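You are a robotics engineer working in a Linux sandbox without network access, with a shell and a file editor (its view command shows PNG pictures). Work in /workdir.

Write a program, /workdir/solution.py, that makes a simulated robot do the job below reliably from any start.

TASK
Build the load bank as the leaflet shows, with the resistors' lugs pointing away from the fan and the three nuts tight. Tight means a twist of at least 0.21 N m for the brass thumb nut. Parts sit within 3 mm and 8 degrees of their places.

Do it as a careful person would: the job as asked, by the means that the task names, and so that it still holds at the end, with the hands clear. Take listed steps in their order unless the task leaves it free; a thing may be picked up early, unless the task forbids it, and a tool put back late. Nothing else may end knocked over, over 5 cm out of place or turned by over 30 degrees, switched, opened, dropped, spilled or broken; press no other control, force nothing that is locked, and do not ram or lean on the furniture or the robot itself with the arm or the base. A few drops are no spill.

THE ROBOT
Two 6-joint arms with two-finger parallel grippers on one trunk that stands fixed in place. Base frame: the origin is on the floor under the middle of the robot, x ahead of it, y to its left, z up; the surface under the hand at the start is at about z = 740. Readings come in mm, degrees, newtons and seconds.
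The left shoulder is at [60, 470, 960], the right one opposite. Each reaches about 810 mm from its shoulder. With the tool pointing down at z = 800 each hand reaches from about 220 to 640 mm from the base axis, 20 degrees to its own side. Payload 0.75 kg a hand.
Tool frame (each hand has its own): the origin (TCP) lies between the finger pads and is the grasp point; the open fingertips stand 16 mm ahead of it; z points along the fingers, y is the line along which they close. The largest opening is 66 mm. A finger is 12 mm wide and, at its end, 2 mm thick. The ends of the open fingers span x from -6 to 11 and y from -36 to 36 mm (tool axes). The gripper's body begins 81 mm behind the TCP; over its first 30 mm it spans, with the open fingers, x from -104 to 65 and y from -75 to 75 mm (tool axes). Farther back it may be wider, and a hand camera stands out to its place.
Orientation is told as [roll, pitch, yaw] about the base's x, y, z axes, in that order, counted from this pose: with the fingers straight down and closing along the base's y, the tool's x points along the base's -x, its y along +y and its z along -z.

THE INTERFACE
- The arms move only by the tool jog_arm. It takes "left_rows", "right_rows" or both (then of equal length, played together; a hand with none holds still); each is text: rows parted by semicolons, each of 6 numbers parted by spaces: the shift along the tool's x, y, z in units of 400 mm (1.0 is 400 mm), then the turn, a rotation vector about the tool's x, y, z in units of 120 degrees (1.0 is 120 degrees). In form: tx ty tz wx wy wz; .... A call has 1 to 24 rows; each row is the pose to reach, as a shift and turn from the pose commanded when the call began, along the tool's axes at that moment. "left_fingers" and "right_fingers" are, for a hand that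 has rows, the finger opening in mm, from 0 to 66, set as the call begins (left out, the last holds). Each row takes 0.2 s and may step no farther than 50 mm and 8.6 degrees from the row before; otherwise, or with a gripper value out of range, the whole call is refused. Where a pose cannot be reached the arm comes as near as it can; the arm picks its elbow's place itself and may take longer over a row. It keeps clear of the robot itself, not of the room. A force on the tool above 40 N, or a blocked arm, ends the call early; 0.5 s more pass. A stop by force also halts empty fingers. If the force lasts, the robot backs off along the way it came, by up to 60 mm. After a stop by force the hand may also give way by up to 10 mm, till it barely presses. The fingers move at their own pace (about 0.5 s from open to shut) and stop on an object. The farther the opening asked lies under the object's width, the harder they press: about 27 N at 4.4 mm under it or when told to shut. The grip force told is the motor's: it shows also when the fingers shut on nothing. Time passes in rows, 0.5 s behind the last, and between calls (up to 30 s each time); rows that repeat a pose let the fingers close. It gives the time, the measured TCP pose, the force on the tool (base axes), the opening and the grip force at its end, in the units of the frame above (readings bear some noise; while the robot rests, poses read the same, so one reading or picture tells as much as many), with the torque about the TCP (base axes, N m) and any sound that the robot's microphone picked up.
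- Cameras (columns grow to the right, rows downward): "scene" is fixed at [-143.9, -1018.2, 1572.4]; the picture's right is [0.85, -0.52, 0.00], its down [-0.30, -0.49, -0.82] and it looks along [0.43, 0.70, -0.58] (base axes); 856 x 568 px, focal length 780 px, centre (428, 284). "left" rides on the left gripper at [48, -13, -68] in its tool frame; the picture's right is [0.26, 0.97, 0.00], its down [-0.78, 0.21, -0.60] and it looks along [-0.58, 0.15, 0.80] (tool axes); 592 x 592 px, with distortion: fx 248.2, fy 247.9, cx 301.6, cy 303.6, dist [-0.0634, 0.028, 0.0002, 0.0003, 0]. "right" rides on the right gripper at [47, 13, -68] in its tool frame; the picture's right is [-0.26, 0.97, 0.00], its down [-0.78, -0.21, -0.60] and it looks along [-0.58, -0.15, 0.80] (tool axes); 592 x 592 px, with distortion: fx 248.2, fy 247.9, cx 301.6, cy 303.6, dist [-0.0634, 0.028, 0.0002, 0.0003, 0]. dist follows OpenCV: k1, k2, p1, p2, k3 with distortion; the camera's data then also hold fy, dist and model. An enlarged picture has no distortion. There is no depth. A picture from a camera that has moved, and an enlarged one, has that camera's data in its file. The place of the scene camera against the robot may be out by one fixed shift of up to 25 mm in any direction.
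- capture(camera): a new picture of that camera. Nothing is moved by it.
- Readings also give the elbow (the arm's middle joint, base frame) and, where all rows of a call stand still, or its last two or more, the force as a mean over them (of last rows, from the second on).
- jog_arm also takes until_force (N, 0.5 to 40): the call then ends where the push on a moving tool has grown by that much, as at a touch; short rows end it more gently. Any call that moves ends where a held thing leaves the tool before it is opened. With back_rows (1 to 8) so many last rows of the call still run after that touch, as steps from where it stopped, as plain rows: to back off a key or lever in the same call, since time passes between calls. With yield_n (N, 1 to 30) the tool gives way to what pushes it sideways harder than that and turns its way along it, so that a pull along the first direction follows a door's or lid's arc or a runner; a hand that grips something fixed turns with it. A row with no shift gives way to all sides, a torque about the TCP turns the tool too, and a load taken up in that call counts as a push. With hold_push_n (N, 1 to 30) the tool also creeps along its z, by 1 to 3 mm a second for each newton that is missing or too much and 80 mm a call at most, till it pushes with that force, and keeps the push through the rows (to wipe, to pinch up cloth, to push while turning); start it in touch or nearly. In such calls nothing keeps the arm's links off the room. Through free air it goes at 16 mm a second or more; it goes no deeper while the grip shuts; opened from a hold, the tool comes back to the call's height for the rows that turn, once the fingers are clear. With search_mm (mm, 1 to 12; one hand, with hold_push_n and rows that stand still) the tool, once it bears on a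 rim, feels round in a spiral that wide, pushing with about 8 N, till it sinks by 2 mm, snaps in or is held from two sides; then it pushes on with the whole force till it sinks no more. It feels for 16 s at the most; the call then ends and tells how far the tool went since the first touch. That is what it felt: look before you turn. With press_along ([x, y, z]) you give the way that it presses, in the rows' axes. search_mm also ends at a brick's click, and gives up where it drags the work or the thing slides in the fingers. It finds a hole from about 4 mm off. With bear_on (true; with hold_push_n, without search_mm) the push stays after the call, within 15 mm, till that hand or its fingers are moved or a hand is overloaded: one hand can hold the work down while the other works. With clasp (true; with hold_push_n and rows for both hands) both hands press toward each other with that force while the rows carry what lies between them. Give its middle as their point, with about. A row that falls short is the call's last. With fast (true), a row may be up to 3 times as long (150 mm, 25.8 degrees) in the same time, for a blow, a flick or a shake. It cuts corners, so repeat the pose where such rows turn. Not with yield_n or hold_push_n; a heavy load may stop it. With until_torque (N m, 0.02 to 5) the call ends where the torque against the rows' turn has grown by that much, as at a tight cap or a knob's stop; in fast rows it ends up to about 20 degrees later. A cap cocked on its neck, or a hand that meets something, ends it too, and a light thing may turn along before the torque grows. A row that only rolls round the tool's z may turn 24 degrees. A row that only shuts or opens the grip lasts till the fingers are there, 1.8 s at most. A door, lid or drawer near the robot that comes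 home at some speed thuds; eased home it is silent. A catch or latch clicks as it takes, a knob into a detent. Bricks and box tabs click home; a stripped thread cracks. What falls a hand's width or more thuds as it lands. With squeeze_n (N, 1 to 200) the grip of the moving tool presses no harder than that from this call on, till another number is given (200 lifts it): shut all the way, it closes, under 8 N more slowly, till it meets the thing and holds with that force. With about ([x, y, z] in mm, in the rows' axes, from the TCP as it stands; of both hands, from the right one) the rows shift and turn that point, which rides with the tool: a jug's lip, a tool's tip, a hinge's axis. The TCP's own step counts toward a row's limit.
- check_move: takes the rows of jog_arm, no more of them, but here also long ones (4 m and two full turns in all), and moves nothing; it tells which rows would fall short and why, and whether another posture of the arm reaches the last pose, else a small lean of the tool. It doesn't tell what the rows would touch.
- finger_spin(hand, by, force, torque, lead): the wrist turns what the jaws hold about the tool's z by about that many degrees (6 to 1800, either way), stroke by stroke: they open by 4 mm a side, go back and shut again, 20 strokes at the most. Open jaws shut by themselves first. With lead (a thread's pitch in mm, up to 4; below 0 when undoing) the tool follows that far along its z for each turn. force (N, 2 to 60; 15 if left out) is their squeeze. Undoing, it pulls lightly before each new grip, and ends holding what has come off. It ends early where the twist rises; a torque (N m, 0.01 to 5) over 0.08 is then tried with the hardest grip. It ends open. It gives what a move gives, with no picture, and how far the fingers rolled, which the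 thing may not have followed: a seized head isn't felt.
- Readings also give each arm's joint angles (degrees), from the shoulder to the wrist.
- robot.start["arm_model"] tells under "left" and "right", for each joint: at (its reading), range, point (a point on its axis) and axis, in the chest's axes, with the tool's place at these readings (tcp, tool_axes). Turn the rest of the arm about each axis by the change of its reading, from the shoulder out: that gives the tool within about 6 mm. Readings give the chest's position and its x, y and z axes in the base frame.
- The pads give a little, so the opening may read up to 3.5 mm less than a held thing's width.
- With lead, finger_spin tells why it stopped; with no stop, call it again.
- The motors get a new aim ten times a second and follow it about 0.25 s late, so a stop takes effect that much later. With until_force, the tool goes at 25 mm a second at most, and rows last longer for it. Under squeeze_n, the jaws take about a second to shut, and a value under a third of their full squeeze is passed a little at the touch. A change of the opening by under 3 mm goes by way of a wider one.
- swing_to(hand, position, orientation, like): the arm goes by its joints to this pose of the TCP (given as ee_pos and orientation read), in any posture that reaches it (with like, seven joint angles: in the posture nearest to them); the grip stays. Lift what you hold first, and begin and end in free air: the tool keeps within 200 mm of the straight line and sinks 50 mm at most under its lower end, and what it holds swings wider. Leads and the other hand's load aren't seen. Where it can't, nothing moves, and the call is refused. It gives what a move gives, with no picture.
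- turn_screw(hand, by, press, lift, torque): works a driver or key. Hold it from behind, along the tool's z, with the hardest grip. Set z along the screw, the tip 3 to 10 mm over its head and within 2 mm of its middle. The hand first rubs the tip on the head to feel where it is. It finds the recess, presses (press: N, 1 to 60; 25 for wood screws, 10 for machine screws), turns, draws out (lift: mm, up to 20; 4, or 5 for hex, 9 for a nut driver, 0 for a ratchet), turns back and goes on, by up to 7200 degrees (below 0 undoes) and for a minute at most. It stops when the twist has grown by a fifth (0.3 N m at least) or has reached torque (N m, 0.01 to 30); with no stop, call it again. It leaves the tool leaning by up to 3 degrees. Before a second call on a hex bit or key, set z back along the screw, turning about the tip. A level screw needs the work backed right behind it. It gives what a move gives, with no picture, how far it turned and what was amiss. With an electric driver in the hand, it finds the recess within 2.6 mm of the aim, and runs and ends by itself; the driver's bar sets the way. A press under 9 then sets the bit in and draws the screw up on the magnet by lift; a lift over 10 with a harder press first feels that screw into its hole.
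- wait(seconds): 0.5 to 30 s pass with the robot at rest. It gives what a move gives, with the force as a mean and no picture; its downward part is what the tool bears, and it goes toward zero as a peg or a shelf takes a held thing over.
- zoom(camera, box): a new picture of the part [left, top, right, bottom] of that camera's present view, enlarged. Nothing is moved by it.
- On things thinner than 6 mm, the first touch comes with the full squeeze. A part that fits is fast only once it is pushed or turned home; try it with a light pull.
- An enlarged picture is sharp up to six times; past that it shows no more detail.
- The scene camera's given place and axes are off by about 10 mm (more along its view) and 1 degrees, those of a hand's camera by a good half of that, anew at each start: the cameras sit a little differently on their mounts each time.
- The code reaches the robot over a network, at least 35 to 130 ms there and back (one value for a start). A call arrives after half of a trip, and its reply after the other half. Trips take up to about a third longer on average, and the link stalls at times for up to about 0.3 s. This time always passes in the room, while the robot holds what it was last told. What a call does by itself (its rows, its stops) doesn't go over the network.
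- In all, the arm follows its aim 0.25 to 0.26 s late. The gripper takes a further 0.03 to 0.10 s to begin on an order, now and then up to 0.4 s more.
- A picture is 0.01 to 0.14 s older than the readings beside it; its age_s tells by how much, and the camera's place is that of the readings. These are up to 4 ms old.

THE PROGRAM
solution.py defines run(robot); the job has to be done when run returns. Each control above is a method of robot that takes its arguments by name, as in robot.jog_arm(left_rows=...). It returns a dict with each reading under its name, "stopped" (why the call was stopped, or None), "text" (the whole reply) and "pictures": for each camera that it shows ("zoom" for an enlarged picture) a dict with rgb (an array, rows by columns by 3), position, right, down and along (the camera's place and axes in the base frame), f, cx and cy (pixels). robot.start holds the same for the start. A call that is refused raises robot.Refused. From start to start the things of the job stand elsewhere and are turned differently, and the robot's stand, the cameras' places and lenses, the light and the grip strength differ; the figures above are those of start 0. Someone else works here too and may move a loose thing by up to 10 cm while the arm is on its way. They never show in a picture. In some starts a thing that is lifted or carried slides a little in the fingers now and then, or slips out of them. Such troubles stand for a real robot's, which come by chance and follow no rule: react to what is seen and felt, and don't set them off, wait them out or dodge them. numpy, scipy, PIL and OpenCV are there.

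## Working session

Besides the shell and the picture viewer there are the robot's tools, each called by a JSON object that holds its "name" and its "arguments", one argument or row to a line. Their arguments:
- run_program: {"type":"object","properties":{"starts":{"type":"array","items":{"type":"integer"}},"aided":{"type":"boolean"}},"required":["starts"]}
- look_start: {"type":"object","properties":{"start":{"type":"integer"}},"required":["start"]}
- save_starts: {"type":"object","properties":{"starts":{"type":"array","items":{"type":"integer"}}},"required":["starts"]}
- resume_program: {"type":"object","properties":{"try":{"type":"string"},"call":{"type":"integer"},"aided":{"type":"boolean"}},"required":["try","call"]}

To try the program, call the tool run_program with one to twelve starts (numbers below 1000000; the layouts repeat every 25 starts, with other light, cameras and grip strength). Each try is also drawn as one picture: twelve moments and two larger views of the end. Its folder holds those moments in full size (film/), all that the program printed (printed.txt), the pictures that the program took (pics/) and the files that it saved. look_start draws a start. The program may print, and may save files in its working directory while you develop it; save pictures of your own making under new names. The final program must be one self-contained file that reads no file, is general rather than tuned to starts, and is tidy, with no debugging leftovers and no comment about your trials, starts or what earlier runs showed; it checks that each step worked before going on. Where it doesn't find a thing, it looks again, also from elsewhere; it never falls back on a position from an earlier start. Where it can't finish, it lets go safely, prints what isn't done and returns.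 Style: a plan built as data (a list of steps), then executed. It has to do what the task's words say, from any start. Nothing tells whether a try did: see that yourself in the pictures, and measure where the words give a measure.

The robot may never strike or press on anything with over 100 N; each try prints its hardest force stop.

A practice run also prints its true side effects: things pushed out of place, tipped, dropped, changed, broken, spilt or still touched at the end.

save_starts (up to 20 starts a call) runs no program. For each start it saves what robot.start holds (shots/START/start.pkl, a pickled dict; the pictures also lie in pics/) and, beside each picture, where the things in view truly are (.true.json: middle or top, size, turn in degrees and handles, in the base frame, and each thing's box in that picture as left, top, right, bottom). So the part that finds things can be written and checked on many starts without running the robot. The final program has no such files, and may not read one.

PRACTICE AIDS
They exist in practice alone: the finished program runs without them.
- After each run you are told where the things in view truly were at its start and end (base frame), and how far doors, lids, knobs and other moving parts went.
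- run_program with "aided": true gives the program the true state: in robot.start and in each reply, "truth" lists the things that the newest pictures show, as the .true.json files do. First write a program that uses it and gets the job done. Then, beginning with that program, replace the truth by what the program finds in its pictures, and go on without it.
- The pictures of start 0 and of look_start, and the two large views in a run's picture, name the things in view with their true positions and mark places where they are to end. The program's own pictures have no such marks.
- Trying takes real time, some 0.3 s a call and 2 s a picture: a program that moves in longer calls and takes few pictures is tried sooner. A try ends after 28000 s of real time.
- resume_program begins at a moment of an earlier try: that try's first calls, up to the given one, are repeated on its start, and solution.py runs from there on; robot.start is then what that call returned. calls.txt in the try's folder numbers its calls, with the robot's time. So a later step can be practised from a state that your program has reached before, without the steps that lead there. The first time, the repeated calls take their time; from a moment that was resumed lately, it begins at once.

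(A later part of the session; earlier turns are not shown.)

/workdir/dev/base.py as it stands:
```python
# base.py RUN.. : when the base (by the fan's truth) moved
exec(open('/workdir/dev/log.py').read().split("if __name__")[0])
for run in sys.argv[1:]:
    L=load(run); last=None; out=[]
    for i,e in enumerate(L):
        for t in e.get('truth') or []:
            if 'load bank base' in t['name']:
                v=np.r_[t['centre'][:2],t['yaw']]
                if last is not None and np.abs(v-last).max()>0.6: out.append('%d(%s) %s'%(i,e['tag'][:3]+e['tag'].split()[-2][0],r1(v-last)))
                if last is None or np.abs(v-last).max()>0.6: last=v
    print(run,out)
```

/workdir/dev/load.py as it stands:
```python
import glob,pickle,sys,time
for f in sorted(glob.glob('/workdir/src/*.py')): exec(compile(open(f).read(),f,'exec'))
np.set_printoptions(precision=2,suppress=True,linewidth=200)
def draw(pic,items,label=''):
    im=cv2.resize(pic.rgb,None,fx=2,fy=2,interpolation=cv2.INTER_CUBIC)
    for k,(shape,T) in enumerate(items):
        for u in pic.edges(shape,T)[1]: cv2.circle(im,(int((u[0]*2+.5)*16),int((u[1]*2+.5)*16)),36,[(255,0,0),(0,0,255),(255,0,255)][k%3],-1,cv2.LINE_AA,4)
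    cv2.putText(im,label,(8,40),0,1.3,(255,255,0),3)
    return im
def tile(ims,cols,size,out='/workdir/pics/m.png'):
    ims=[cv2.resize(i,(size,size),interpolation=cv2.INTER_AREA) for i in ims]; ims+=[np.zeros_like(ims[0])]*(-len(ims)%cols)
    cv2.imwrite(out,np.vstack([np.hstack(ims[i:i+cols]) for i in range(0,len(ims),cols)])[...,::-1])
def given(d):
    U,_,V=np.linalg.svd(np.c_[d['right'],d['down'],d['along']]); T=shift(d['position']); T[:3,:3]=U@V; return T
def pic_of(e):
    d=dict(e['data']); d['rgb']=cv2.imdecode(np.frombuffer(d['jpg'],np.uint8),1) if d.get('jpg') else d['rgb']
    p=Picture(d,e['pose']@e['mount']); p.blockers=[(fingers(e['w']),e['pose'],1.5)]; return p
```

{"name": "run_program", "arguments": {
  "starts": [26,27,28,29,30,31,32,33,34,35,36,37],
  "aided": true
}}

```text
start 26: the program ran to its end; ended at 1395 s after 1054 calls; force stops 0; side effects: none; picture: runs/022_start26/film.png
truly, at the start (base frame, mm): ceramic bush middle [302.0, -48.0, 748.0], turned -77.0 degrees; ceramic bush middle [395.0, -270.0, 758.0], turned 180.0 degrees; green resistor middle [467.0, 264.0, 793.0], turned -54.0 degrees; ceramic bush middle [402.0, 65.0, 756.0], turned 110.0 degrees; ceramic bush middle [395.0, -330.0, 758.0], turned 180.0 degrees; brown resistor middle [563.0, -403.0, 793.0], turned 140.0 degrees; ceramic bush middle [387.0, 298.0, 756.0], turned 150.0 degrees; ceramic bush middle [395.0, -390.0, 758.0], turned 180.0 degrees; black resistor middle [495.0, 71.0, 793.0], turned -50.0 degrees; red tie bar middle [595.0, 160.0, 763.0], turned -90.0 degrees; cooling fan middle [619.0, -67.0, 778.0], turned -93.0 degrees; brass thumb nut middle [377.0, -173.0, 755.0], turned -168.0 degrees; brass thumb nut middle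 [300.0, -266.0, 747.0], turned -29.0 degrees; brass thumb nut middle [472.0, -261.0, 755.0], turned -101.0 degrees; load bank kit board middle [495.0, -90.0, 750.0], turned -90.0 degrees; load bank base middle [520.0, -90.0, 818.0], turned -90.0 degrees
truly, at the end (base frame, mm): ceramic bush middle [488.0, -90.0, 766.0], turned 107.0 degrees; green resistor middle [476.0, -25.0, 813.0], turned -86.0 degrees; ceramic bush middle [482.0, -25.0, 766.0], turned 54.0 degrees; brown resistor middle [482.0, -90.0, 813.0], turned -85.0 degrees; ceramic bush middle [493.0, -155.0, 766.0], turned 124.0 degrees; black resistor middle [487.0, -154.0, 813.0], turned -86.0 degrees; red tie bar middle [488.0, -90.0, 871.0], turned -86.0 degrees; cooling fan middle [554.0, -84.0, 788.0], turned -86.0 degrees; brass thumb nut middle [482.0, -25.0, 881.0], turned -55.0 degrees; brass thumb nut middle [487.0, -90.0, 881.0], turned -27.0 degrees; brass thumb nut middle [492.0, -155.0, 881.0], turned -62.0 degrees
nut tight on the left rod: the nut cannot be made out; looking again
nut tight on the left rod: the nut cannot be made out; looking again
nut tight on the left rod: the nut cannot be made out; looking again
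nut tight on the left rod: the nut cannot be made out; looking again
nut tight on the left rod: the nut cannot be made out; looking again
nut tight on the left rod: the nut cannot be made out; looking again
nut tight on the left rod: the nut cannot be made out; looking again
nut tight on the left rod: the nut cannot be made out; looking again
nut tight on the left rod: the nut cannot be made out; looking again
nut tight on the left rod: the nut cannot be made out; looking again
nut tight on the left rod: the nut cannot be made out; looking again
nut tight on the left rod: the nut cannot be made out; looking again
nut tight on the left rod: the nut cannot be made out; looking again
nut tight on the left rod: the nut cannot be made out; looking again
nut tight on the left rod: the nut cannot be made out; looking again
Giving up: it did not work out in many tries
Not done: nut tight on the left rod
steps [77, 115, 160, 217, 297, 346, 407, 447, 492, 543, 583, 619, 810, 1171, 1329] legs 18 events [] nuts [0.5, 0.35, 0.33]

start 27: the program ran to its end; ended at 1017 s after 773 calls; force stops 4, the hardest at 40 N; side effects: none; picture: runs/022_start27/film.png
truly, at the start (base frame, mm): ceramic bush middle [304.0, -83.0, 748.0], turned -160.0 degrees; ceramic bush middle [395.0, -170.0, 758.0], turned 180.0 degrees; green resistor middle [655.0, 73.0, 793.0], turned -18.0 degrees; ceramic bush middle [327.0, 330.0, 756.0], turned -129.0 degrees; ceramic bush middle [395.0, -230.0, 758.0], turned 180.0 degrees; brown resistor middle [444.0, -269.0, 793.0], turned 8.0 degrees; ceramic bush middle [656.0, 292.0, 756.0], turned 36.0 degrees; ceramic bush middle [395.0, -290.0, 758.0], turned 180.0 degrees; black resistor middle [337.0, 263.0, 793.0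], turned 83.0 degrees; red tie bar middle [595.0, 260.0, 763.0], turned -90.0 degrees; cooling fan middle [549.0, -254.0, 778.0], turned -90.0 degrees; brass thumb nut middle [402.0, 26.0, 755.0], turned -174.0 degrees; brass thumb nut middle [502.0, -139.0, 755.0], turned -12.0 degrees; brass thumb nut middle [313.0, 31.0, 752.0], turned 78.0 degrees; load bank kit board middle [495.0, 10.0, 750.0], turned -90.0 degrees; load bank base middle [520.0, 10.0, 818.0], turned -90.0 degrees
truly, at the end (base frame, mm): ceramic bush middle [478.0, -11.0, 859.0], turned -48.0 degrees; green resistor middle [458.0, 50.0, 813.0], turned -78.0 degrees; brown resistor middle [471.0, -12.0, 813.0], turned -83.0 degrees; ceramic bush middle [464.0, 51.0, 766.0], turned 12.0 degrees; black resistor middle [486.0, -78.0, 813.0], turned -75.0 degrees; red tie bar middle [478.0, -11.0, 871.0], turned -78.0 degrees; cooling fan middle [542.0, 2.0, 788.0], turned -77.0 degrees; brass thumb nut middle [464.0, 52.0, 881.0], turned 149.0 degrees; brass thumb nut middle [502.0, -139.0, 755.0], turned -12.0 degrees; brass thumb nut middle [478.0, -12.0, 884.0], turned -87.0 degrees
nut tight on the middle rod: stopped (left hand): the held thing left the tool; the commanded pose ; looking again
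nut tight on the middle rod: stopped (left hand): the held thing left the tool; the commanded pose ; looking again
nut tight on the middle rod: stopped (left hand): the force on the tool passed its limit at 40 N (t; looking again
nut tight on the middle rod: stopped (left hand): the force on the tool passed its limit at 40 N (t; looking again
nut tight on the middle rod: stopped (left hand): the held thing left the tool; the commanded pose ; looking again
nut tight on the middle rod: stopped (left hand): the held thing left the tool; the commanded pose ; looking again
nut tight on the middle rod: stopped (left hand): the force on the tool passed its limit at 40 N (t; looking again
nut tight on the middle rod: stopped (left hand): the force on the tool passed its limit at 40 N (t; looking again
nut tight on the middle rod: the nut cannot be made out; looking again
nut tight on the middle rod: the nut cannot be made out; looking again
nut tight on the middle rod: the nut cannot be made out; looking again
nut tight on the middle rod: the nut cannot be made out; looking again
nut tight on the middle rod: the nut cannot be made out; looking again
nut tight on the middle rod: the nut cannot be made out; looking again
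Giving up: it did not work out in many tries
Not done: nut tight on the middle rod; nut tight on the right rod
steps [77, 113, 164, 227, 277, 335, 382, 446, 490, 548, 580, 619, 786] legs 13 events [(857, 'stopped (left |'), (872, 'stopped (left |'), (892, 'stopped (left |'), (920, 'stopped (left |'), (935, 'stopped (left |'), (949, 'stopped (left |'), (963, 'stopped (left |'), (989, 'stopped (left |')] nuts [0.33]

start 28: the program ran to its end; ended at 1396 s after 959 calls; force stops 0; side effects: none; picture: runs/022_start28/film.png
truly, at the start (base frame, mm): ceramic bush middle [596.0, -52.0, 756.0], turned -128.0 degrees; ceramic bush middle [345.0, -220.0, 758.0], turned 180.0 degrees; green resistor middle [403.0, 128.0, 793.0], turned -32.0 degrees; ceramic bush middle [423.0, 322.0, 756.0], turned 122.0 degrees; ceramic bush middle [345.0, -280.0, 758.0], turned 180.0 degrees; brown resistor middle [313.0, -430.0, 793.0], turned 6.0 degrees; ceramic bush middle [497.0, 150.0, 756.0], turned 179.0 degrees; ceramic bush middle [345.0, -340.0, 758.0], turned 180.0 degrees; black resistor middle [605.0, 77.0, 793.0], turned 145.0 degrees; red tie bar middle [545.0, 210.0, 763.0], turned -90.0 degrees; cooling fan middle [599.0, -217.0, 778.0], turned -63.0 degrees; brass thumb nut middle [293.0, 46.0, 755.0], turned -26.0 degrees; brass thumb nut middle [608.0, 143.0, 755.0], turned -62.0 degrees; brass thumb nut middle [287.0, -306.0, 755.0], turned -177.0 degrees; load bank base middle [470.0, -40.0, 818.0], turned -90.0 degrees; load bank kit board middle [445.0, -40.0, 750.0], turned -90.0 degrees
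truly, at the end (base frame, mm): ceramic bush middle [445.0, -105.0, 766.0], turned -83.0 degrees; ceramic bush middle [445.0, 24.0, 859.0], turned -60.0 degrees; green resistor middle [438.0, 23.0, 813.0], turned -90.0 degrees; ceramic bush middle [445.0, 24.0, 766.0], turned -135.0 degrees; ceramic bush middle [445.0, -40.0, 859.0], turned -60.0 degrees; brown resistor middle [438.0, -40.0, 813.0], turned -87.0 degrees; ceramic bush middle [445.0, -40.0, 766.0], turned 74.0 degrees; ceramic bush middle [445.0, -105.0, 859.0], turned 105.0 degrees; black resistor middle [438.0, -105.0, 813.0], turned -89.0 degrees; red tie bar middle [445.0, -42.0, 871.0], turned -90.0 degrees; cooling fan middle [511.0, -41.0, 788.0], turned 90.0 degrees; brass thumb nut middle [444.0, 24.0, 881.0], turned -37.0 degrees; brass thumb nut middle [445.0, -106.0, 881.0], turned -107.0 degrees; brass thumb nut middle [444.0, -41.0, 881.0], turned -55.0 degrees
The load bank is built and its nuts are tight.
steps [98, 146, 205, 254, 300, 349, 406, 511, 551, 589, 644, 684, 877, 1139, 1339, 1364] legs 16 events [] nuts [0.37, 0.35, 0.33, 0.44, 0.38]

start 29: the program ran to its end; ended at 1384 s after 976 calls; force stops 0; side effects: none; picture: runs/022_start29/film.png
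truly, at the start (base frame, mm): ceramic bush middle [541.0, 121.0, 756.0], turned -152.0 degrees; ceramic bush middle [395.0, -370.0, 758.0], turned 180.0 degrees; green resistor middle [526.0, 42.0, 793.0], turned 167.0 degrees; ceramic bush middle [353.0, -75.0, 756.0], turned -168.0 degrees; ceramic bush middle [395.0, -430.0, 758.0], turned 180.0 degrees; brown resistor middle [322.0, -411.0, 793.0], turned -148.0 degrees; ceramic bush middle [439.0, 10.0, 756.0], turned -3.0 degrees; ceramic bush middle [395.0, -490.0, 758.0], turned 180.0 degrees; black resistor middle [350.0, 164.0, 793.0], turned 13.0 degrees; red tie bar middle [595.0, 60.0, 763.0], turned -90.0 degrees; cooling fan middle [641.0, -454.0, 778.0], turned 112.0 degrees; brass thumb nut middle [310.0, -249.0, 751.0], turned 52.0 degrees; brass thumb nut middle [351.0, -172.0, 755.0], turned 152.0 degrees; brass thumb nut middle [525.0, -487.0, 755.0], turned 64.0 degrees; load bank base middle [520.0, -190.0, 818.0], turned -90.0 degrees; load bank kit board middle [495.0, -190.0, 750.0], turned -90.0 degrees
truly, at the end (base frame, mm): ceramic bush middle [495.0, -255.0, 766.0], turned -60.0 degrees; ceramic bush middle [495.0, -125.0, 859.0], turned -29.0 degrees; green resistor middle [489.0, -124.0, 813.0], turned -90.0 degrees; ceramic bush middle [495.0, -190.0, 766.0], turned -149.0 degrees; ceramic bush middle [495.0, -255.0, 859.0], turned 180.0 degrees; brown resistor middle [489.0, -189.0, 813.0], turned -88.0 degrees; ceramic bush middle [495.0, -125.0, 766.0], turned -79.0 degrees; ceramic bush middle [495.0, -190.0, 859.0], turned -180.0 degrees; black resistor middle [488.0, -254.0, 813.0], turned -90.0 degrees; red tie bar middle [496.0, -190.0, 871.0], turned -90.0 degrees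; cooling fan middle [561.0, -190.0, 788.0], turned -90.0 degrees; brass thumb nut middle [495.0, -125.0, 881.0], turned 131.0 degrees; brass thumb nut middle [495.0, -190.0, 881.0], turned 21.0 degrees
The load bank is built and its nuts are tight.
steps [88, 141, 186, 252, 343, 457, 497, 561, 606, 645, 681, 750, 929, 1097, 1327, 1359] legs 18 events [] nuts [0.33, 0.35, 0.29, 0.31, 0.37]

start 30: the program ran to its end; ended at 1208 s after 906 calls; force stops 0; side effects: none; picture: runs/022_start30/film.png
truly, at the start (base frame, mm): ceramic bush middle [494.0, 26.0, 756.0], turned 157.0 degrees; ceramic bush middle [345.0, -320.0, 758.0], turned 180.0 degrees; green resistor middle [407.0, 241.0, 793.0], turned 157.0 degrees; ceramic bush middle [319.0, 138.0, 756.0], turned 65.0 degrees; ceramic bush middle [345.0, -380.0, 758.0], turned 180.0 degrees; brown resistor middle [308.0, -260.0, 793.0], turned -115.0 degrees; ceramic bush middle [350.0, 197.0, 756.0], turned -105.0 degrees; ceramic bush middle [345.0, -440.0, 758.0], turned 180.0 degrees; black resistor middle [607.0, 46.0, 793.0], turned 94.0 degrees; red tie bar middle [545.0, 110.0, 763.0], turned -90.0 degrees; cooling fan middle [501.0, -293.0, 778.0], turned -138.0 degrees; brass thumb nut middle [277.0, 54.0, 755.0], turned -167.0 degrees; brass thumb nut middle [601.0, -230.0, 755.0], turned -125.0 degrees; brass thumb nut middle [499.0, -435.0, 755.0], turned -9.0 degrees; load bank base middle [470.0, -140.0, 818.0], turned -90.0 degrees; load bank kit board middle [445.0, -140.0, 750.0], turned -90.0 degrees
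truly, at the end (base frame, mm): ceramic bush middle [444.0, -140.0, 766.0], turned 134.0 degrees; ceramic bush middle [444.0, -75.0, 859.0], turned 90.0 degrees; green resistor middle [437.0, -75.0, 813.0], turned -94.0 degrees; ceramic bush middle [444.0, -76.0, 766.0], turned -40.0 degrees; brown resistor middle [438.0, -140.0, 813.0], turned -90.0 degrees; ceramic bush middle [445.0, -205.0, 766.0], turned -15.0 degrees; ceramic bush middle [445.0, -140.0, 859.0], turned -180.0 degrees; black resistor middle [439.0, -205.0, 813.0], turned -90.0 degrees; red tie bar middle [444.0, -140.0, 871.0], turned -90.0 degrees; cooling fan middle [510.0, -139.0, 788.0], turned -89.0 degrees; brass thumb nut middle [444.0, -140.0, 881.0], turned 134.0 degrees; brass thumb nut middle [445.0, -205.0, 881.0], turned -180.0 degrees; brass thumb nut middle [444.0, -75.0, 881.0], turned 10.0 degrees
nut tight on the middle rod: the nut slipped out of the fingers; looking again
The load bank is built and its nuts are tight.
steps [72, 108, 155, 199, 281, 342, 390, 500, 541, 581, 612, 645, 824, 989, 1161, 1188] legs 16 events [(850, 'stopped in row|')] nuts [0.43, 0.32, 0.32, 0.46, 0.39]

start 31: the program ran to its end; ended at 1506 s after 1101 calls; force stops 0; side effects: none; picture: runs/022_start31/film.png
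truly, at the start (base frame, mm): ceramic bush middle [643.0, 100.0, 756.0], turned -2.0 degrees; ceramic bush middle [395.0, -320.0, 758.0], turned 180.0 degrees; green resistor middle [630.0, -119.0, 793.0], turned 108.0 degrees; ceramic bush middle [301.0, 166.0, 748.0], turned 158.0 degrees; ceramic bush middle [395.0, -380.0, 758.0], turned 180.0 degrees; brown resistor middle [480.0, -506.0, 793.0], turned -172.0 degrees; ceramic bush middle [392.0, -31.0, 756.0], turned -128.0 degrees; ceramic bush middle [395.0, -440.0, 758.0], turned 180.0 degrees; black resistor middle [428.0, 91.0, 793.0], turned 82.0 degrees; red tie bar middle [595.0, 110.0, 763.0], turned -90.0 degrees; cooling fan middle [587.0, -470.0, 778.0], turned 177.0 degrees; brass thumb nut middle [657.0, -188.0, 755.0], turned 128.0 degrees; brass thumb nut middle [299.0, -287.0, 754.0], turned 84.0 degrees; brass thumb nut middle [390.0, -118.0, 755.0], turned -70.0 degrees; load bank kit board middle [495.0, -140.0, 750.0], turned -90.0 degrees; load bank base middle [520.0, -140.0, 818.0], turned -90.0 degrees
truly, at the end (base frame, mm): ceramic bush middle [496.0, -205.0, 859.0], turned -15.0 degrees; ceramic bush middle [495.0, -205.0, 766.0], turned 17.0 degrees; green resistor middle [489.0, -76.0, 813.0], turned -89.0 degrees; ceramic bush middle [495.0, -140.0, 766.0], turned 89.0 degrees; ceramic bush middle [495.0, -140.0, 859.0], turned -105.0 degrees; brown resistor middle [489.0, -140.0, 813.0], turned -88.0 degrees; ceramic bush middle [495.0, -75.0, 766.0], turned -114.0 degrees; ceramic bush middle [495.0, -75.0, 859.0], turned 0.0 degrees; black resistor middle [489.0, -205.0, 813.0], turned -89.0 degrees; red tie bar middle [495.0, -141.0, 871.0], turned -90.0 degrees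; cooling fan middle [561.0, -140.0, 788.0], turned -90.0 degrees; brass thumb nut middle [495.0, -140.0, 881.0], turned 40.0 degrees; brass thumb nut middle [495.0, -205.0, 881.0], turned -12.0 degrees; brass thumb nut middle [495.0, -75.0, 881.0], turned -92.0 degrees
brown resistor on the middle rod: the resistor slipped out of the fingers; looking again
nut tight on the middle rod: the nut slipped out of the fingers; looking again
The load bank is built and its nuts are tight.
steps [68, 102, 148, 188, 270, 353, 419, 512, 553, 584, 785, 837, 1008, 1247, 1457, 1483] legs 24 events [(372, 'stopped in row|'), (1027, 'stopped in row|')] nuts [0.38, 0.37, 0.33, 0.35, 0.32]

start 32: the program ran to its end; ended at 754 s after 545 calls; force stops 0; side effects: none; picture: runs/022_start32/film.png
truly, at the start (base frame, mm): ceramic bush middle [332.0, -97.0, 756.0], turned 36.0 degrees; ceramic bush middle [395.0, -270.0, 758.0], turned 180.0 degrees; green resistor middle [643.0, -25.0, 793.0], turned -28.0 degrees; ceramic bush middle [309.0, 185.0, 753.0], turned 132.0 degrees; ceramic bush middle [395.0, -330.0, 758.0], turned 180.0 degrees; brown resistor middle [405.0, -15.0, 793.0], turned 142.0 degrees; ceramic bush middle [527.0, 94.0, 756.0], turned 58.0 degrees; ceramic bush middle [395.0, -390.0, 758.0], turned 180.0 degrees; black resistor middle [448.0, 49.0, 793.0], turned -86.0 degrees; red tie bar middle [595.0, 160.0, 763.0], turned -90.0 degrees; cooling fan middle [478.0, -400.0, 778.0], turned 134.0 degrees; brass thumb nut middle [609.0, -246.0, 755.0], turned 93.0 degrees; brass thumb nut middle [399.0, -123.0, 755.0], turned 29.0 degrees; brass thumb nut middle [322.0, -380.0, 755.0], turned -79.0 degrees; load bank kit board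 middle [495.0, -90.0, 750.0], turned -90.0 degrees; load bank base middle [520.0, -90.0, 818.0], turned -90.0 degrees
truly, at the end (base frame, mm): ceramic bush middle [495.0, -155.0, 766.0], turned -144.0 degrees; ceramic bush middle [395.0, -270.0, 758.0], turned 180.0 degrees; green resistor middle [489.0, -24.0, 813.0], turned -92.0 degrees; ceramic bush middle [496.0, -25.0, 766.0], turned -107.0 degrees; ceramic bush middle [496.0, -25.0, 859.0], turned -31.0 degrees; brown resistor middle [488.0, -90.0, 813.0], turned -90.0 degrees; ceramic bush middle [495.0, -90.0, 766.0], turned 73.0 degrees; ceramic bush middle [495.0, -90.0, 859.0], turned 30.0 degrees; black resistor middle [489.0, -154.0, 813.0], turned -89.0 degrees; red tie bar middle [595.0, 160.0, 763.0], turned -90.0 degrees; cooling fan middle [562.0, -90.0, 788.0], turned 90.0 degrees; brass thumb nut middle [609.0, -246.0, 755.0], turned 93.0 degrees; brass thumb nut middle [399.0, -123.0, 755.0], turned 29.0 degrees; brass thumb nut middle [322.0, -380.0, 755.0], turned -79.0 degrees
Giving up: no bush can be found and brought to its place
Not done: upper bush on the right rod; tie bar over the rods; nut tight on the left rod; nut tight on the middle rod; nut tight on the right rod
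steps [119, 155, 202, 278, 325, 385, 454, 517, 561, 602] legs 11 events [] nuts []

start 33: the program ran to its end; ended at 1269 s after 937 calls; force stops 0; side effects: none; picture: runs/022_start33/film.png
truly, at the start (base frame, mm): ceramic bush middle [516.0, 169.0, 756.0], turned -32.0 degrees; ceramic bush middle [395.0, -370.0, 758.0], turned 180.0 degrees; green resistor middle [400.0, 141.0, 793.0], turned -98.0 degrees; ceramic bush middle [659.0, -140.0, 756.0], turned 27.0 degrees; ceramic bush middle [395.0, -430.0, 758.0], turned 180.0 degrees; brown resistor middle [566.0, -452.0, 793.0], turned -61.0 degrees; ceramic bush middle [458.0, 120.0, 756.0], turned 46.0 degrees; ceramic bush middle [395.0, -490.0, 758.0], turned 180.0 degrees; black resistor middle [333.0, 45.0, 793.0], turned -65.0 degrees; red tie bar middle [595.0, 60.0, 763.0], turned -90.0 degrees; cooling fan middle [378.0, -295.0, 778.0], turned -152.0 degrees; brass thumb nut middle [422.0, -58.0, 755.0], turned 78.0 degrees; brass thumb nut middle [411.0, 15.0, 755.0], turned 78.0 degrees; brass thumb nut middle [668.0, -69.0, 755.0], turned -100.0 degrees; load bank kit board middle [495.0, -190.0, 750.0], turned -90.0 degrees; load bank base middle [520.0, -190.0, 818.0], turned -90.0 degrees
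truly, at the end (base frame, mm): ceramic bush middle [495.0, -190.0, 766.0], turned -62.0 degrees; ceramic bush middle [495.0, -125.0, 859.0], turned 90.0 degrees; green resistor middle [487.0, -124.0, 813.0], turned -93.0 degrees; brown resistor middle [489.0, -191.0, 813.0], turned -90.0 degrees; ceramic bush middle [495.0, -255.0, 766.0], turned -74.0 degrees; ceramic bush middle [495.0, -190.0, 859.0], turned -30.0 degrees; black resistor middle [489.0, -255.0, 813.0], turned -87.0 degrees; red tie bar middle [494.0, -190.0, 871.0], turned -90.0 degrees; cooling fan middle [561.0, -190.0, 788.0], turned -90.0 degrees; brass thumb nut middle [495.0, -190.0, 881.0], turned 23.0 degrees; brass thumb nut middle [495.0, -255.0, 881.0], turned -16.0 degrees; brass thumb nut middle [495.0, -125.0, 881.0], turned 100.0 degrees
The load bank is built and its nuts are tight.
steps [64, 151, 196, 278, 360, 454, 497, 547, 588, 632, 663, 701, 881, 1049, 1220, 1248] legs 18 events [] nuts [0.35, 0.36, 0.33, 0.29, 0.39]

start 34: the program ran to its end; ended at 1516 s after 1068 calls; force stops 0; side effects: none; picture: runs/022_start34/film.png
truly, at the start (base frame, mm): ceramic bush middle [390.0, -23.0, 756.0], turned 63.0 degrees; ceramic bush middle [395.0, -320.0, 758.0], turned 180.0 degrees; green resistor middle [665.0, 109.0, 793.0], turned 2.0 degrees; ceramic bush middle [305.0, -226.0, 752.0], turned 22.0 degrees; ceramic bush middle [395.0, -380.0, 758.0], turned 180.0 degrees; brown resistor middle [389.0, -521.0, 793.0], turned 151.0 degrees; ceramic bush middle [452.0, 232.0, 756.0], turned 96.0 degrees; ceramic bush middle [395.0, -440.0, 758.0], turned 180.0 degrees; black resistor middle [389.0, 120.0, 793.0], turned 28.0 degrees; red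 tie bar middle [595.0, 110.0, 763.0], turned -90.0 degrees; cooling fan middle [635.0, -232.0, 778.0], turned 107.0 degrees; brass thumb nut middle [339.0, 212.0, 755.0], turned -76.0 degrees; brass thumb nut middle [314.0, -11.0, 752.0], turned 99.0 degrees; brass thumb nut middle [499.0, -466.0, 755.0], turned -34.0 degrees; load bank kit board middle [495.0, -140.0, 750.0], turned -90.0 degrees; load bank base middle [520.0, -140.0, 818.0], turned -90.0 degrees
truly, at the end (base frame, mm): ceramic bush middle [494.0, -140.0, 766.0], turned 49.0 degrees; ceramic bush middle [495.0, -205.0, 766.0], turned 16.0 degrees; green resistor middle [487.0, -76.0, 813.0], turned -89.0 degrees; ceramic bush middle [494.0, -76.0, 766.0], turned -171.0 degrees; ceramic bush middle [494.0, -76.0, 859.0], turned -30.0 degrees; brown resistor middle [488.0, -140.0, 813.0], turned -88.0 degrees; ceramic bush middle [495.0, -205.0, 859.0], turned -75.0 degrees; ceramic bush middle [494.0, -141.0, 859.0], turned 106.0 degrees; black resistor middle [489.0, -205.0, 813.0], turned -90.0 degrees; red tie bar middle [494.0, -140.0, 871.0], turned 91.0 degrees; cooling fan middle [561.0, -139.0, 788.0], turned 90.0 degrees; brass thumb nut middle [495.0, -205.0, 881.0], turned -30.0 degrees; brass thumb nut middle [494.0, -140.0, 881.0], turned -51.0 degrees; brass thumb nut middle [494.0, -75.0, 881.0], turned -79.0 degrees
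tie bar over the rods: the tie bar slipped out of the fingers; looking again
The load bank is built and its nuts are tight.
steps [72, 156, 202, 238, 330, 423, 476, 530, 573, 622, 719, 913, 1087, 1275, 1470, 1492] legs 22 events [(855, 'stopped in row|')] nuts [0.33, 0.33, 0.34, 0.46, 0.33]

start 35: the program ran to its end; ended at 992 s after 742 calls; force stops 0; side effects: none; picture: runs/022_start35/film.png
truly, at the start (base frame, mm): ceramic bush middle [306.0, -41.0, 753.0], turned 61.0 degrees; ceramic bush middle [395.0, -170.0, 758.0], turned 180.0 degrees; green resistor middle [361.0, 48.0, 793.0], turned -38.0 degrees; ceramic bush middle [666.0, 284.0, 756.0], turned -12.0 degrees; ceramic bush middle [395.0, -230.0, 758.0], turned 180.0 degrees; brown resistor middle [330.0, -342.0, 793.0], turned -100.0 degrees; ceramic bush middle [308.0, 358.0, 753.0], turned -153.0 degrees; ceramic bush middle [395.0, -290.0, 758.0], turned 180.0 degrees; black resistor middle [502.0, 374.0, 793.0], turned 56.0 degrees; red tie bar middle [595.0, 260.0, 763.0], turned -90.0 degrees; cooling fan middle [547.0, -318.0, 778.0], turned 66.0 degrees; brass thumb nut middle [651.0, -85.0, 755.0], turned -131.0 degrees; brass thumb nut middle [347.0, -106.0, 755.0], turned -178.0 degrees; brass thumb nut middle [344.0, 112.0, 755.0], turned 12.0 degrees; load bank kit board middle [495.0, 10.0, 750.0], turned -90.0 degrees; load bank base middle [520.0, 10.0, 818.0], turned -90.0 degrees
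truly, at the end (base frame, mm): ceramic bush middle [498.0, -12.0, 766.0], turned -71.0 degrees; green resistor middle [479.0, 49.0, 813.0], turned -78.0 degrees; ceramic bush middle [485.0, 50.0, 766.0], turned -30.0 degrees; brown resistor middle [491.0, -13.0, 813.0], turned -79.0 degrees; ceramic bush middle [513.0, -76.0, 766.0], turned 10.0 degrees; ceramic bush middle [498.0, -12.0, 859.0], turned -48.0 degrees; black resistor middle [506.0, -77.0, 813.0], turned -78.0 degrees; red tie bar middle [498.0, -12.0, 871.0], turned -78.0 degrees; cooling fan middle [563.0, 1.0, 788.0], turned 102.0 degrees; brass thumb nut middle [651.0, -85.0, 755.0], turned -131.0 degrees; brass thumb nut middle [498.0, -13.0, 886.0], turned -121.0 degrees; brass thumb nut middle [485.0, 51.0, 881.0], turned -4.0 degrees
fan in its pocket: the fan slipped out of the fingers; looking again
nut tight on the middle rod: the nut cannot be made out; looking again
nut tight on the middle rod: the nut cannot be made out; looking again
nut tight on the middle rod: the nut cannot be made out; looking again
nut tight on the middle rod: the nut cannot be made out; looking again
nut tight on the middle rod: the nut cannot be made out; looking again
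nut tight on the middle rod: the nut cannot be made out; looking again
nut tight on the middle rod: the nut cannot be made out; looking again
nut tight on the middle rod: the nut cannot be made out; looking again
nut tight on the middle rod: the nut cannot be made out; looking again
nut tight on the middle rod: the nut cannot be made out; looking again
nut tight on the middle rod: the nut cannot be made out; looking again
nut tight on the middle rod: the nut cannot be made out; looking again
nut tight on the middle rod: the nut cannot be made out; looking again
nut tight on the middle rod: the nut cannot be made out; looking again
Giving up: it did not work out in many tries
Not done: nut tight on the middle rod; nut tight on the right rod
steps [78, 151, 198, 245, 359, 406, 461, 545, 591, 634, 669, 704, 877] legs 16 events [(99, 'stopped in row|')] nuts [0.33]

start 36: the program ran to its end; ended at 1529 s after 1064 calls; force stops 0; side effects: none; picture: runs/022_start36/film.png
truly, at the start (base frame, mm): ceramic bush middle [320.0, 148.0, 756.0], turned 100.0 degrees; ceramic bush middle [345.0, -270.0, 758.0], turned 180.0 degrees; green resistor middle [349.0, -174.0, 793.0], turned -30.0 degrees; ceramic bush middle [263.0, -94.0, 754.0], turned 69.0 degrees; ceramic bush middle [345.0, -330.0, 758.0], turned 180.0 degrees; brown resistor middle [588.0, -164.0, 793.0], turned -44.0 degrees; ceramic bush middle [429.0, 247.0, 756.0], turned 115.0 degrees; ceramic bush middle [345.0, -390.0, 758.0], turned 180.0 degrees; black resistor middle [267.0, 357.0, 753.0], turned -176.0 degrees; red tie bar middle [545.0, 160.0, 763.0], turned -90.0 degrees; cooling fan middle [347.0, -96.0, 778.0], turned 139.0 degrees; brass thumb nut middle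 [293.0, 50.0, 755.0], turned -8.0 degrees; brass thumb nut middle [263.0, 108.0, 752.0], turned 69.0 degrees; brass thumb nut middle [275.0, 2.0, 755.0], turned 166.0 degrees; load bank kit board middle [445.0, -90.0, 750.0], turned -90.0 degrees; load bank base middle [470.0, -90.0, 818.0], turned -90.0 degrees
truly, at the end (base frame, mm): ceramic bush middle [441.0, -88.0, 766.0], turned 43.0 degrees; ceramic bush middle [442.0, -23.0, 859.0], turned -63.0 degrees; green resistor middle [435.0, -23.0, 813.0], turned -93.0 degrees; ceramic bush middle [442.0, -23.0, 766.0], turned -108.0 degrees; ceramic bush middle [441.0, -88.0, 859.0], turned 107.0 degrees; brown resistor middle [434.0, -88.0, 813.0], turned -92.0 degrees; ceramic bush middle [440.0, -153.0, 766.0], turned -112.0 degrees; ceramic bush middle [440.0, -153.0, 859.0], turned 180.0 degrees; black resistor middle [433.0, -153.0, 813.0], turned -91.0 degrees; red tie bar middle [441.0, -87.0, 871.0], turned -91.0 degrees; cooling fan middle [507.0, -89.0, 788.0], turned -91.0 degrees; brass thumb nut middle [443.0, -23.0, 881.0], turned -53.0 degrees; brass thumb nut middle [440.0, -153.0, 881.0], turned 140.0 degrees; brass thumb nut middle [441.0, -88.0, 881.0], turned 110.0 degrees
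The load bank is built and its nuts are tight.
steps [83, 129, 355, 395, 487, 562, 606, 695, 746, 799, 838, 882, 1082, 1262, 1487, 1506] legs 25 events [] nuts [0.39, 0.34, 0.32, 0.38, 0.32]

start 37: the program ran to its end; ended at 1242 s after 938 calls; force stops 0; side effects: none; picture: runs/022_start37/film.png
truly, at the start (base frame, mm): ceramic bush middle [383.0, 179.0, 756.0], turned 179.0 degrees; ceramic bush middle [345.0, -270.0, 758.0], turned -180.0 degrees; green resistor middle [439.0, 61.0, 793.0], turned 98.0 degrees; ceramic bush middle [326.0, 262.0, 756.0], turned 111.0 degrees; ceramic bush middle [345.0, -330.0, 758.0], turned -180.0 degrees; brown resistor middle [298.0, -22.0, 793.0], turned 20.0 degrees; ceramic bush middle [278.0, -88.0, 756.0], turned -121.0 degrees; ceramic bush middle [345.0, -390.0, 758.0], turned -180.0 degrees; black resistor middle [296.0, 148.0, 793.0], turned -173.0 degrees; red tie bar middle [545.0, 160.0, 763.0], turned -90.0 degrees; cooling fan middle [606.0, -160.0, 778.0], turned -102.0 degrees; brass thumb nut middle [387.0, 267.0, 755.0], turned -143.0 degrees; brass thumb nut middle [391.0, 127.0, 755.0], turned -74.0 degrees; brass thumb nut middle [274.0, 82.0, 755.0], turned 142.0 degrees; load bank kit board middle [445.0, -90.0, 750.0], turned -90.0 degrees; load bank base middle [470.0, -90.0, 818.0], turned -90.0 degrees
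truly, at the end (base frame, mm): ceramic bush middle [440.0, -25.0, 766.0], turned -29.0 degrees; ceramic bush middle [444.0, -155.0, 859.0], turned 107.0 degrees; green resistor middle [433.0, -25.0, 813.0], turned -88.0 degrees; ceramic bush middle [444.0, -155.0, 766.0], turned 157.0 degrees; ceramic bush middle [442.0, -90.0, 859.0], turned -163.0 degrees; brown resistor middle [435.0, -90.0, 813.0], turned -88.0 degrees; black resistor middle [438.0, -155.0, 813.0], turned -89.0 degrees; red tie bar middle [442.0, -90.0, 871.0], turned -88.0 degrees; cooling fan middle [508.0, -88.0, 788.0], turned -88.0 degrees; brass thumb nut middle [443.0, -155.0, 881.0], turned -131.0 degrees; brass thumb nut middle [442.0, -90.0, 881.0], turned -167.0 degrees; brass thumb nut middle [440.0, -25.0, 881.0], turned 45.0 degrees
The load bank is built and its nuts are tight.
steps [78, 110, 163, 209, 311, 390, 430, 477, 514, 557, 596, 643, 824, 1017, 1198, 1220] legs 16 events [] nuts [0.37, 0.34, 0.34, 0.42, 0.41]
```

```bash
cd /workdir && rm -rf runs/022_*/pics && cp -r src /tmp/src_022 && python3 dev/base.py 022_start26 022_start27 022_start35 022_start36 022_start37 2>&1 | cut -c1-260 | head -70
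```

```text
022_start26 ['868(nutl) -1.0 1.0 1.0', '875(nutl) -1.0 0.0 0.0', '883(nutl) -2.0 1.0 2.0', '890(nutl) -1.0 0.0 0.0', '898(nutl) -2.0 0.0 1.0', '1389(nutr) -1.0 0.0 0.0']
022_start27 ['1003(nutm) -1.0 -1.0 1.0', '1022(nutm) -5.0 -4.0 3.0', '1076(nutm) -4.0 -3.0 3.0', '1091(nutm) -1.0 0.0 0.0', '1105(nutm) -7.0 -8.0 6.0']
022_start35 ['987(nutm) 1.0 0.0 -1.0', '1056(nutm) 2.0 -18.0 13.0']
022_start36 ['1059(nutl) -2.0 1.0 -2.0', '1119(nutm) -1.0 1.0 1.0', '1408(nutm) -1.0 0.0 0.0']
022_start37 ['913(nutl) -1.0 1.0 1.0', '932(nutl) -1.0 0.0 0.0', '941(nutl) -1.0 0.0 1.0']
```

```bash
cd /workdir && python3 dev/log.py 022_start35 "nut grip,stroke,nut done,event,register,sight" 704 960 | cut -c1-220 | head -70
```

```text
## tie bar over the rods
871 704 l register q0.92 n72 0.3 -0.2 0.5 -0.1 0.2 -0.0
873 704 l sight q0.98 0.9 0.3 -1.0 -0.2 -1.8 -0.2
## nut tight on the left rod
880 710 l register q0.90 n167 -0.3 0.4 -0.1 -0.0 -0.1 0.1
884 713 l register q0.93 n116 0.7 -0.9 -1.5 -0.1 -0.2 0.1
886 713 l sight q0.77 2.2 -1.8 2.0 0.9 0.0 0.0
897 725 l register q0.98 n64 -0.0 0.4 0.6 -0.1 -0.0 0.2
900 725 l register q0.00 n0 0.0 0.0 0.0 0.0 0.0 0.0
919 737 l register q0.91 n106 -0.6 -0.3 0.2 -0.0 -0.2 0.0
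921 737 l sight q0.79 0.1 0.7 -2.1 0.7 0.0 -0.0
926 749 l register q0.81 n62 0.3 0.4 0.3 0.0 0.1 -0.1
928 749 l sight q0.70 0.3 0.4 -2.9 1.0 -0.3 -0.2
934 753 l sight q0.71 0.0 -0.4 0.6 -0.6 -0.7 -0.0
937 756 l nut grip gap=5.69 left=0.92 force=22.2 lean=9
938 763 l stroke 0 0 0 -2 -4 off -0.1 0.3 2.0 w26.4 free 0.08
941 769 l sight q0.70 0.7 -0.2 0.2 -0.5 -2.0 -0.0
942 770 l nut grip gap=5.84 left=0.65 force=22.0 lean=9
943 778 l stroke 0 1 2 0 -3 off 0.1 0.3 2.6 w26.4 free 0.08
946 784 l sight q0.72 0.2 0.3 -1.7 -0.3 -0.7 -0.0
950 788 l nut grip gap=4.19 left=0.63 force=22.3 lean=9
951 795 l stroke 0 0 5 -4 -5 off 0.6 -0.5 2.0 w26.4 free 0.08
954 801 l sight q0.73 -0.0 -0.3 -1.0 0.0 -0.5 -0.0
959 805 l nut grip gap=3.14 left=0.45 force=22.1 lean=9
960 812 l stroke 0 -1 0 4 4 off 0.3 -0.0 1.2 w26.5 free 0.08
963 819 l sight q0.72 0.2 -0.2 -0.7 -0.3 -1.0 -0.0
964 820 l nut grip gap=2.47 left=1.0 force=22.2 lean=9
965 827 l stroke 0 -5 0 -1 0 off 0.3 -0.1 3.7 w26.2 free 0.08
968 834 l sight q0.71 0.4 -0.0 -0.8 -0.3 -1.0 -0.0
972 836 l sight q0.71 0.2 0.0 0.2 -0.6 -0.7 -0.0
974 838 l nut grip gap=1.85 left=0.91 force=22.0 lean=9
975 853 l stroke 0 2 0 1 4 -4 -2 -6 0 1 0 1 -2 -4 -1 -5 off -0.0 0.0 -1.3 w26.8 free 0.08
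978 860 l sight q0.75 0.2 -0.0 -1.2 -0.5 -0.8 -0.0
979 862 l nut grip gap=0.67 left=0.66 force=21.9 lean=9
980 874 l stroke 0 1 2 -1 0 0 2 4 28 24 27 19 31 33 off -1.4 5.6 -0.6 w26.2 free 0.08
982 878 l nut done best=0.33 gap=0.67
## nut tight on the middle rod
988 880 l register q0.91 n101 -0.1 0.2 -1.7 0.1 -0.0 -0.1
992 882 l register q0.98 n57 0.1 -0.4 -0.5 -0.2 -0.0 0.1
994 882 l sight q0.79 1.2 -1.9 2.8 0.8 0.2 -0.0
1006 894 l register q0.96 n45 1.3 0.7 0.6 0.1 0.1 -0.6
1009 894 l register q0.95 n24 0.8 -0.7 0.4 0.0 -0.1 -0.6
1030 908 l register q0.92 n52 -0.7 0.3 0.4 -0.1 -0.1 0.3
1032 908 l sight q0.77 -0.1 0.6 -1.7 0.3 0.1 -0.0
1037 920 l register q0.87 n89 0.1 -0.2 -0.7 0.2 -0.1 0.0
1039 920 l sight q0.68 -0.3 0.6 -0.4 -1.6 -0.1 -0.1
1045 924 l sight q0.77 0.6 0.2 -0.9 0.4 -0.8 -0.0
1051 929 l nut grip gap=6.65 left=0.77 force=22.6 lean=18
1054 937 l stroke 0 -5 4 0 -6 off 1.4 -1.1 -7.5 w26.4 free 0.08
1057 944 l sight q0.00 0.0 0.0 0.0 0.0 0.0 0.0
1062 947 l register q0.21 n22 -1.2 0.8 0.3 0.0 -0.1 -0.3
1064 947 l sight q0.14 -0.4 -7.0 4.0 -0.1 0.2 -0.0
1069 951 l register q0.20 n21 -0.5 -4.5 -0.0 -0.1 0.1 -0.0
1071 951 l sight q0.17 -0.4 -6.8 4.7 -0.2 -0.0 -0.0
1076 954 l register q0.22 n24 -0.1 -4.6 0.3 -0.1 -0.0 -0.2
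1078 954 l sight q0.13 -5.2 3.3 1.1 1.4 -0.7 -0.1
1083 957 l register q0.17 n17 -2.7 -1.3 -0.4 0.0 0.1 1.2
1085 957 l sight q0.13 -2.8 3.3 4.7 0.9 0.3 0.0
```

```bash
cd /workdir && python3 dev/log.py 022_start35 "nut grip,stroke,trim,follow,plunge,picture,led in,blocked,stirred,lined up" 894 945 | cut -c1-200; cat dev/det.py dev/see.py; python3 dev/log.py 022_start27 "nut grip,stroke,nut done,event,led in" 780 1000 | cut -c1-250 | head -40
```

```text
## nut tight on the middle rod
1010 895 l follow -29.5 4.3 170.1 F[-4.  5.  2.] w27.2
1011 896 l trim -28.6 3.3 170.4 F[-8.  8. -4.] w27.2
1012 896 l lined up -0.1 -0.3 1.1 -0.1 0.1 -0.0 F[-8.  8. -4.]
1013 896 l picture -28.6 3.3 170.4 F[-8.  8. -4.] w27.2
1015 897 l trim -27.7 2.7 164.7 F[-8.  9.  6.] w27.2
1016 897 l plunge 0.9 -0.6 -5.7 0.1 0.0 -0.0 F[-8.  9.  6.]
1017 897 l blocked sunk=-0.35
1019 900 l stirred sunk=0.07
1020 900 l blocked sunk=0.07
1022 902 l stirred sunk=5.61
1023 904 l follow -25.4 2.6 158.9 F[-23.  17.  -0.] w26.9
1024 904 l picture -25.4 2.6 158.9 F[-23.  17.  -0.] w26.9
1026 904 l led in beside=1.91 depth=4.16 turned=20.76
1028 908 l follow -24.9 2.9 177.9 F[-5.  6. -8.] w37.8
1029 908 l picture -24.9 2.9 177.9 F[-5.  6. -8.] w37.8
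1031 908 l picture -24.1 2.6 177.6 F[-5.  6. -8.] w37.8
1035 920 l follow -35.6 11.4 189.2 F[-17.  20.  -3.] w42.6
1036 920 l picture -35.6 11.4 189.2 F[-17.  20.  -3.] w42.6
1038 920 l picture -35.6 11.6 189.8 F[-17.  20.  -3.] w42.6
1040 922 l follow -31.0 6.9 170.7 F[-11.  11.   0.] w42.6
1041 923 l trim -30.4 6.2 157.1 F[-5.  6.  2.] w42.6
1042 923 l plunge 0.5 -0.6 -13.6 0.6 0.5 0.1 F[-5.  6.  2.]
1043 924 l trim -30.0 6.3 156.5 F[-4.  4. -4.] w42.6
1044 924 l picture -30.0 6.3 156.5 F[-4.  4. -4.] w42.6
1046 924 l trim -26.6 2.7 155.7 F[ 2. -2.  6.] w42.6
1047 925 l trim -27.6 3.8 151.3 F[-10.  10.  -1.] w42.6
1048 926 l trim -27.2 3.1 156.4 F[ 21. -24.   1.] w42.6
1049 927 l trim -27.6 3.4 154.7 F[-4.  4.  3.] w42.6
1050 928 l trim -27.4 3.1 154.4 F[ 0. -1. -3.] w42.6
1051 929 l nut grip gap=6.65 left=0.77 force=22.6 lean=18
1052 930 l trim -27.3 3.0 154.5 F[-12.  12.   3.] w27.7
1053 930 l plunge 0.2 -0.1 0.0 -0.1 -0.0 0.1 F[-12.  12.   3.]
1054 937 l stroke 0 -5 4 0 -6 off 1.4 -1.1 -7.5 w26.4 free 0.08
1055 944 l trim -57.1 -29.3 155.1 F[-17.  -3.   0.] w34.4
1056 944 l picture -57.1 -29.3 155.1 F[-17.  -3.   0.] w34.4
# det.py RUN i0 i1 : every entry with joints, command lead and force
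exec(open('/workdir/dev/log.py').read().split("if __name__")[0])
L=load(sys.argv[1])
for i in range(int(sys.argv[2]),int(sys.argv[3])+1):
    e=L[i]
    if 'reading' not in e: print(i,e['kind'],e['what'][:60]); continue
    if e['kind'] in('picture','hold','sight'): continue
    q=joint_angles(e['h'],e['reading']); c=joint_angles(e['h'],e['command'])-q if e['command'] is not None else np.zeros(6)
    print(i,'%.0f'%e['t'],e['kind'][:8],'tip',r1(apply(e['pose'],GRIP)),'q',q.round(),'lead',r1(c),'F',np.round(e['F']),('step '+r1(e['step'])) if e['kind']=='trim' else '')
# see.py RUN idx... : the picture at or before each log index, with the fit of that entry
exec(open('/workdir/dev/log.py').read().split("if __name__")[0])
L=load(sys.argv[1]); ims=[]
for i in map(int,sys.argv[2:]):
    e=L[i]; j=max(k for k in range(i+1) if L[k]['kind']=='picture'); p=pic_of(L[j])
    items=[(KIT,e['fit'])] if e['kind']=='register' else [(KINDS[e['name']].shape,e['fit'])] if e.get('name') and e.get('fit') is not None else []
    ims.append(draw(p,items,'%d %s'%(i,e['kind'])))
tile(ims,min(4,len(ims)),450 if len(ims)>2 else 600)
## nut tight on the left rod
880 782 l stroke 0 0 -1 -1 0 -1 0 5 27 33 off -0.4 -0.1 0.4 w26.7 free 0.06
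882 786 l nut done best=0.33 gap=0.71
## nut tight on the middle rod
927 819 l led in beside=0.87 depth=8.38 turned=0.25
949 837 l nut grip gap=5.84 left=0.38 force=23.0 lean=16
952 845 l stroke 0 -11 -3 -5 -4 off 1.7 -1.2 -5.6 w26.6 free 0.05
960 856 l nut grip gap=5.42 left=0.61 force=23.0 lean=16
961 858 - event what=stopped (left hand): the held thing left the tool; the commanded pose is now the measured one|
977 870 l nut grip gap=5.31 left=0.79 force=23.3 lean=16
978 872 - event what=stopped (left hand): the held thing left the tool; the commanded pose is now the measured one|
998 886 l nut grip gap=5.41 left=0.66 force=23.1 lean=16
999 893 - event what=stopped (left hand): the force on the tool passed its limit at 40 N (the readings are from after the stop); the commanded pose is now the measured one|
1017 918 l nut grip gap=4.99 left=0.85 force=22.6 lean=16
1018 921 - event what=stopped (left hand): the force on the tool passed its limit at 40 N (the readings are from after the stop); the commanded pose is now the measured one|
1034 933 l nut grip gap=3.46 left=0.94 force=22.6 lean=16
1035 935 - event what=stopped (left hand): the held thing left the tool; the commanded pose is now the measured one|
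1053 948 l nut grip gap=5.2 left=0.94 force=21.2 lean=16
1054 949 - event what=stopped (left hand): the held thing left the tool; the commanded pose is now the measured one|
1071 961 l nut grip gap=4.48 left=0.41 force=23.4 lean=16
1072 964 - event what=stopped (left hand): the force on the tool passed its limit at 40 N (the readings are from after the stop); the commanded pose is now the measured one|
1088 976 l nut grip gap=3.19 left=0.57 force=22.9 lean=16
1089 978 l stroke 0 -5 off -3.2 3.6 6.7 w17.4 free 0.08
1100 986 l nut grip gap=2.86 left=0.72 force=22.8 lean=16
1101 989 - event what=stopped (left hand): the force on the tool passed its limit at 40 N (the readings are from after the stop); the commanded pose is now the measured one|
```

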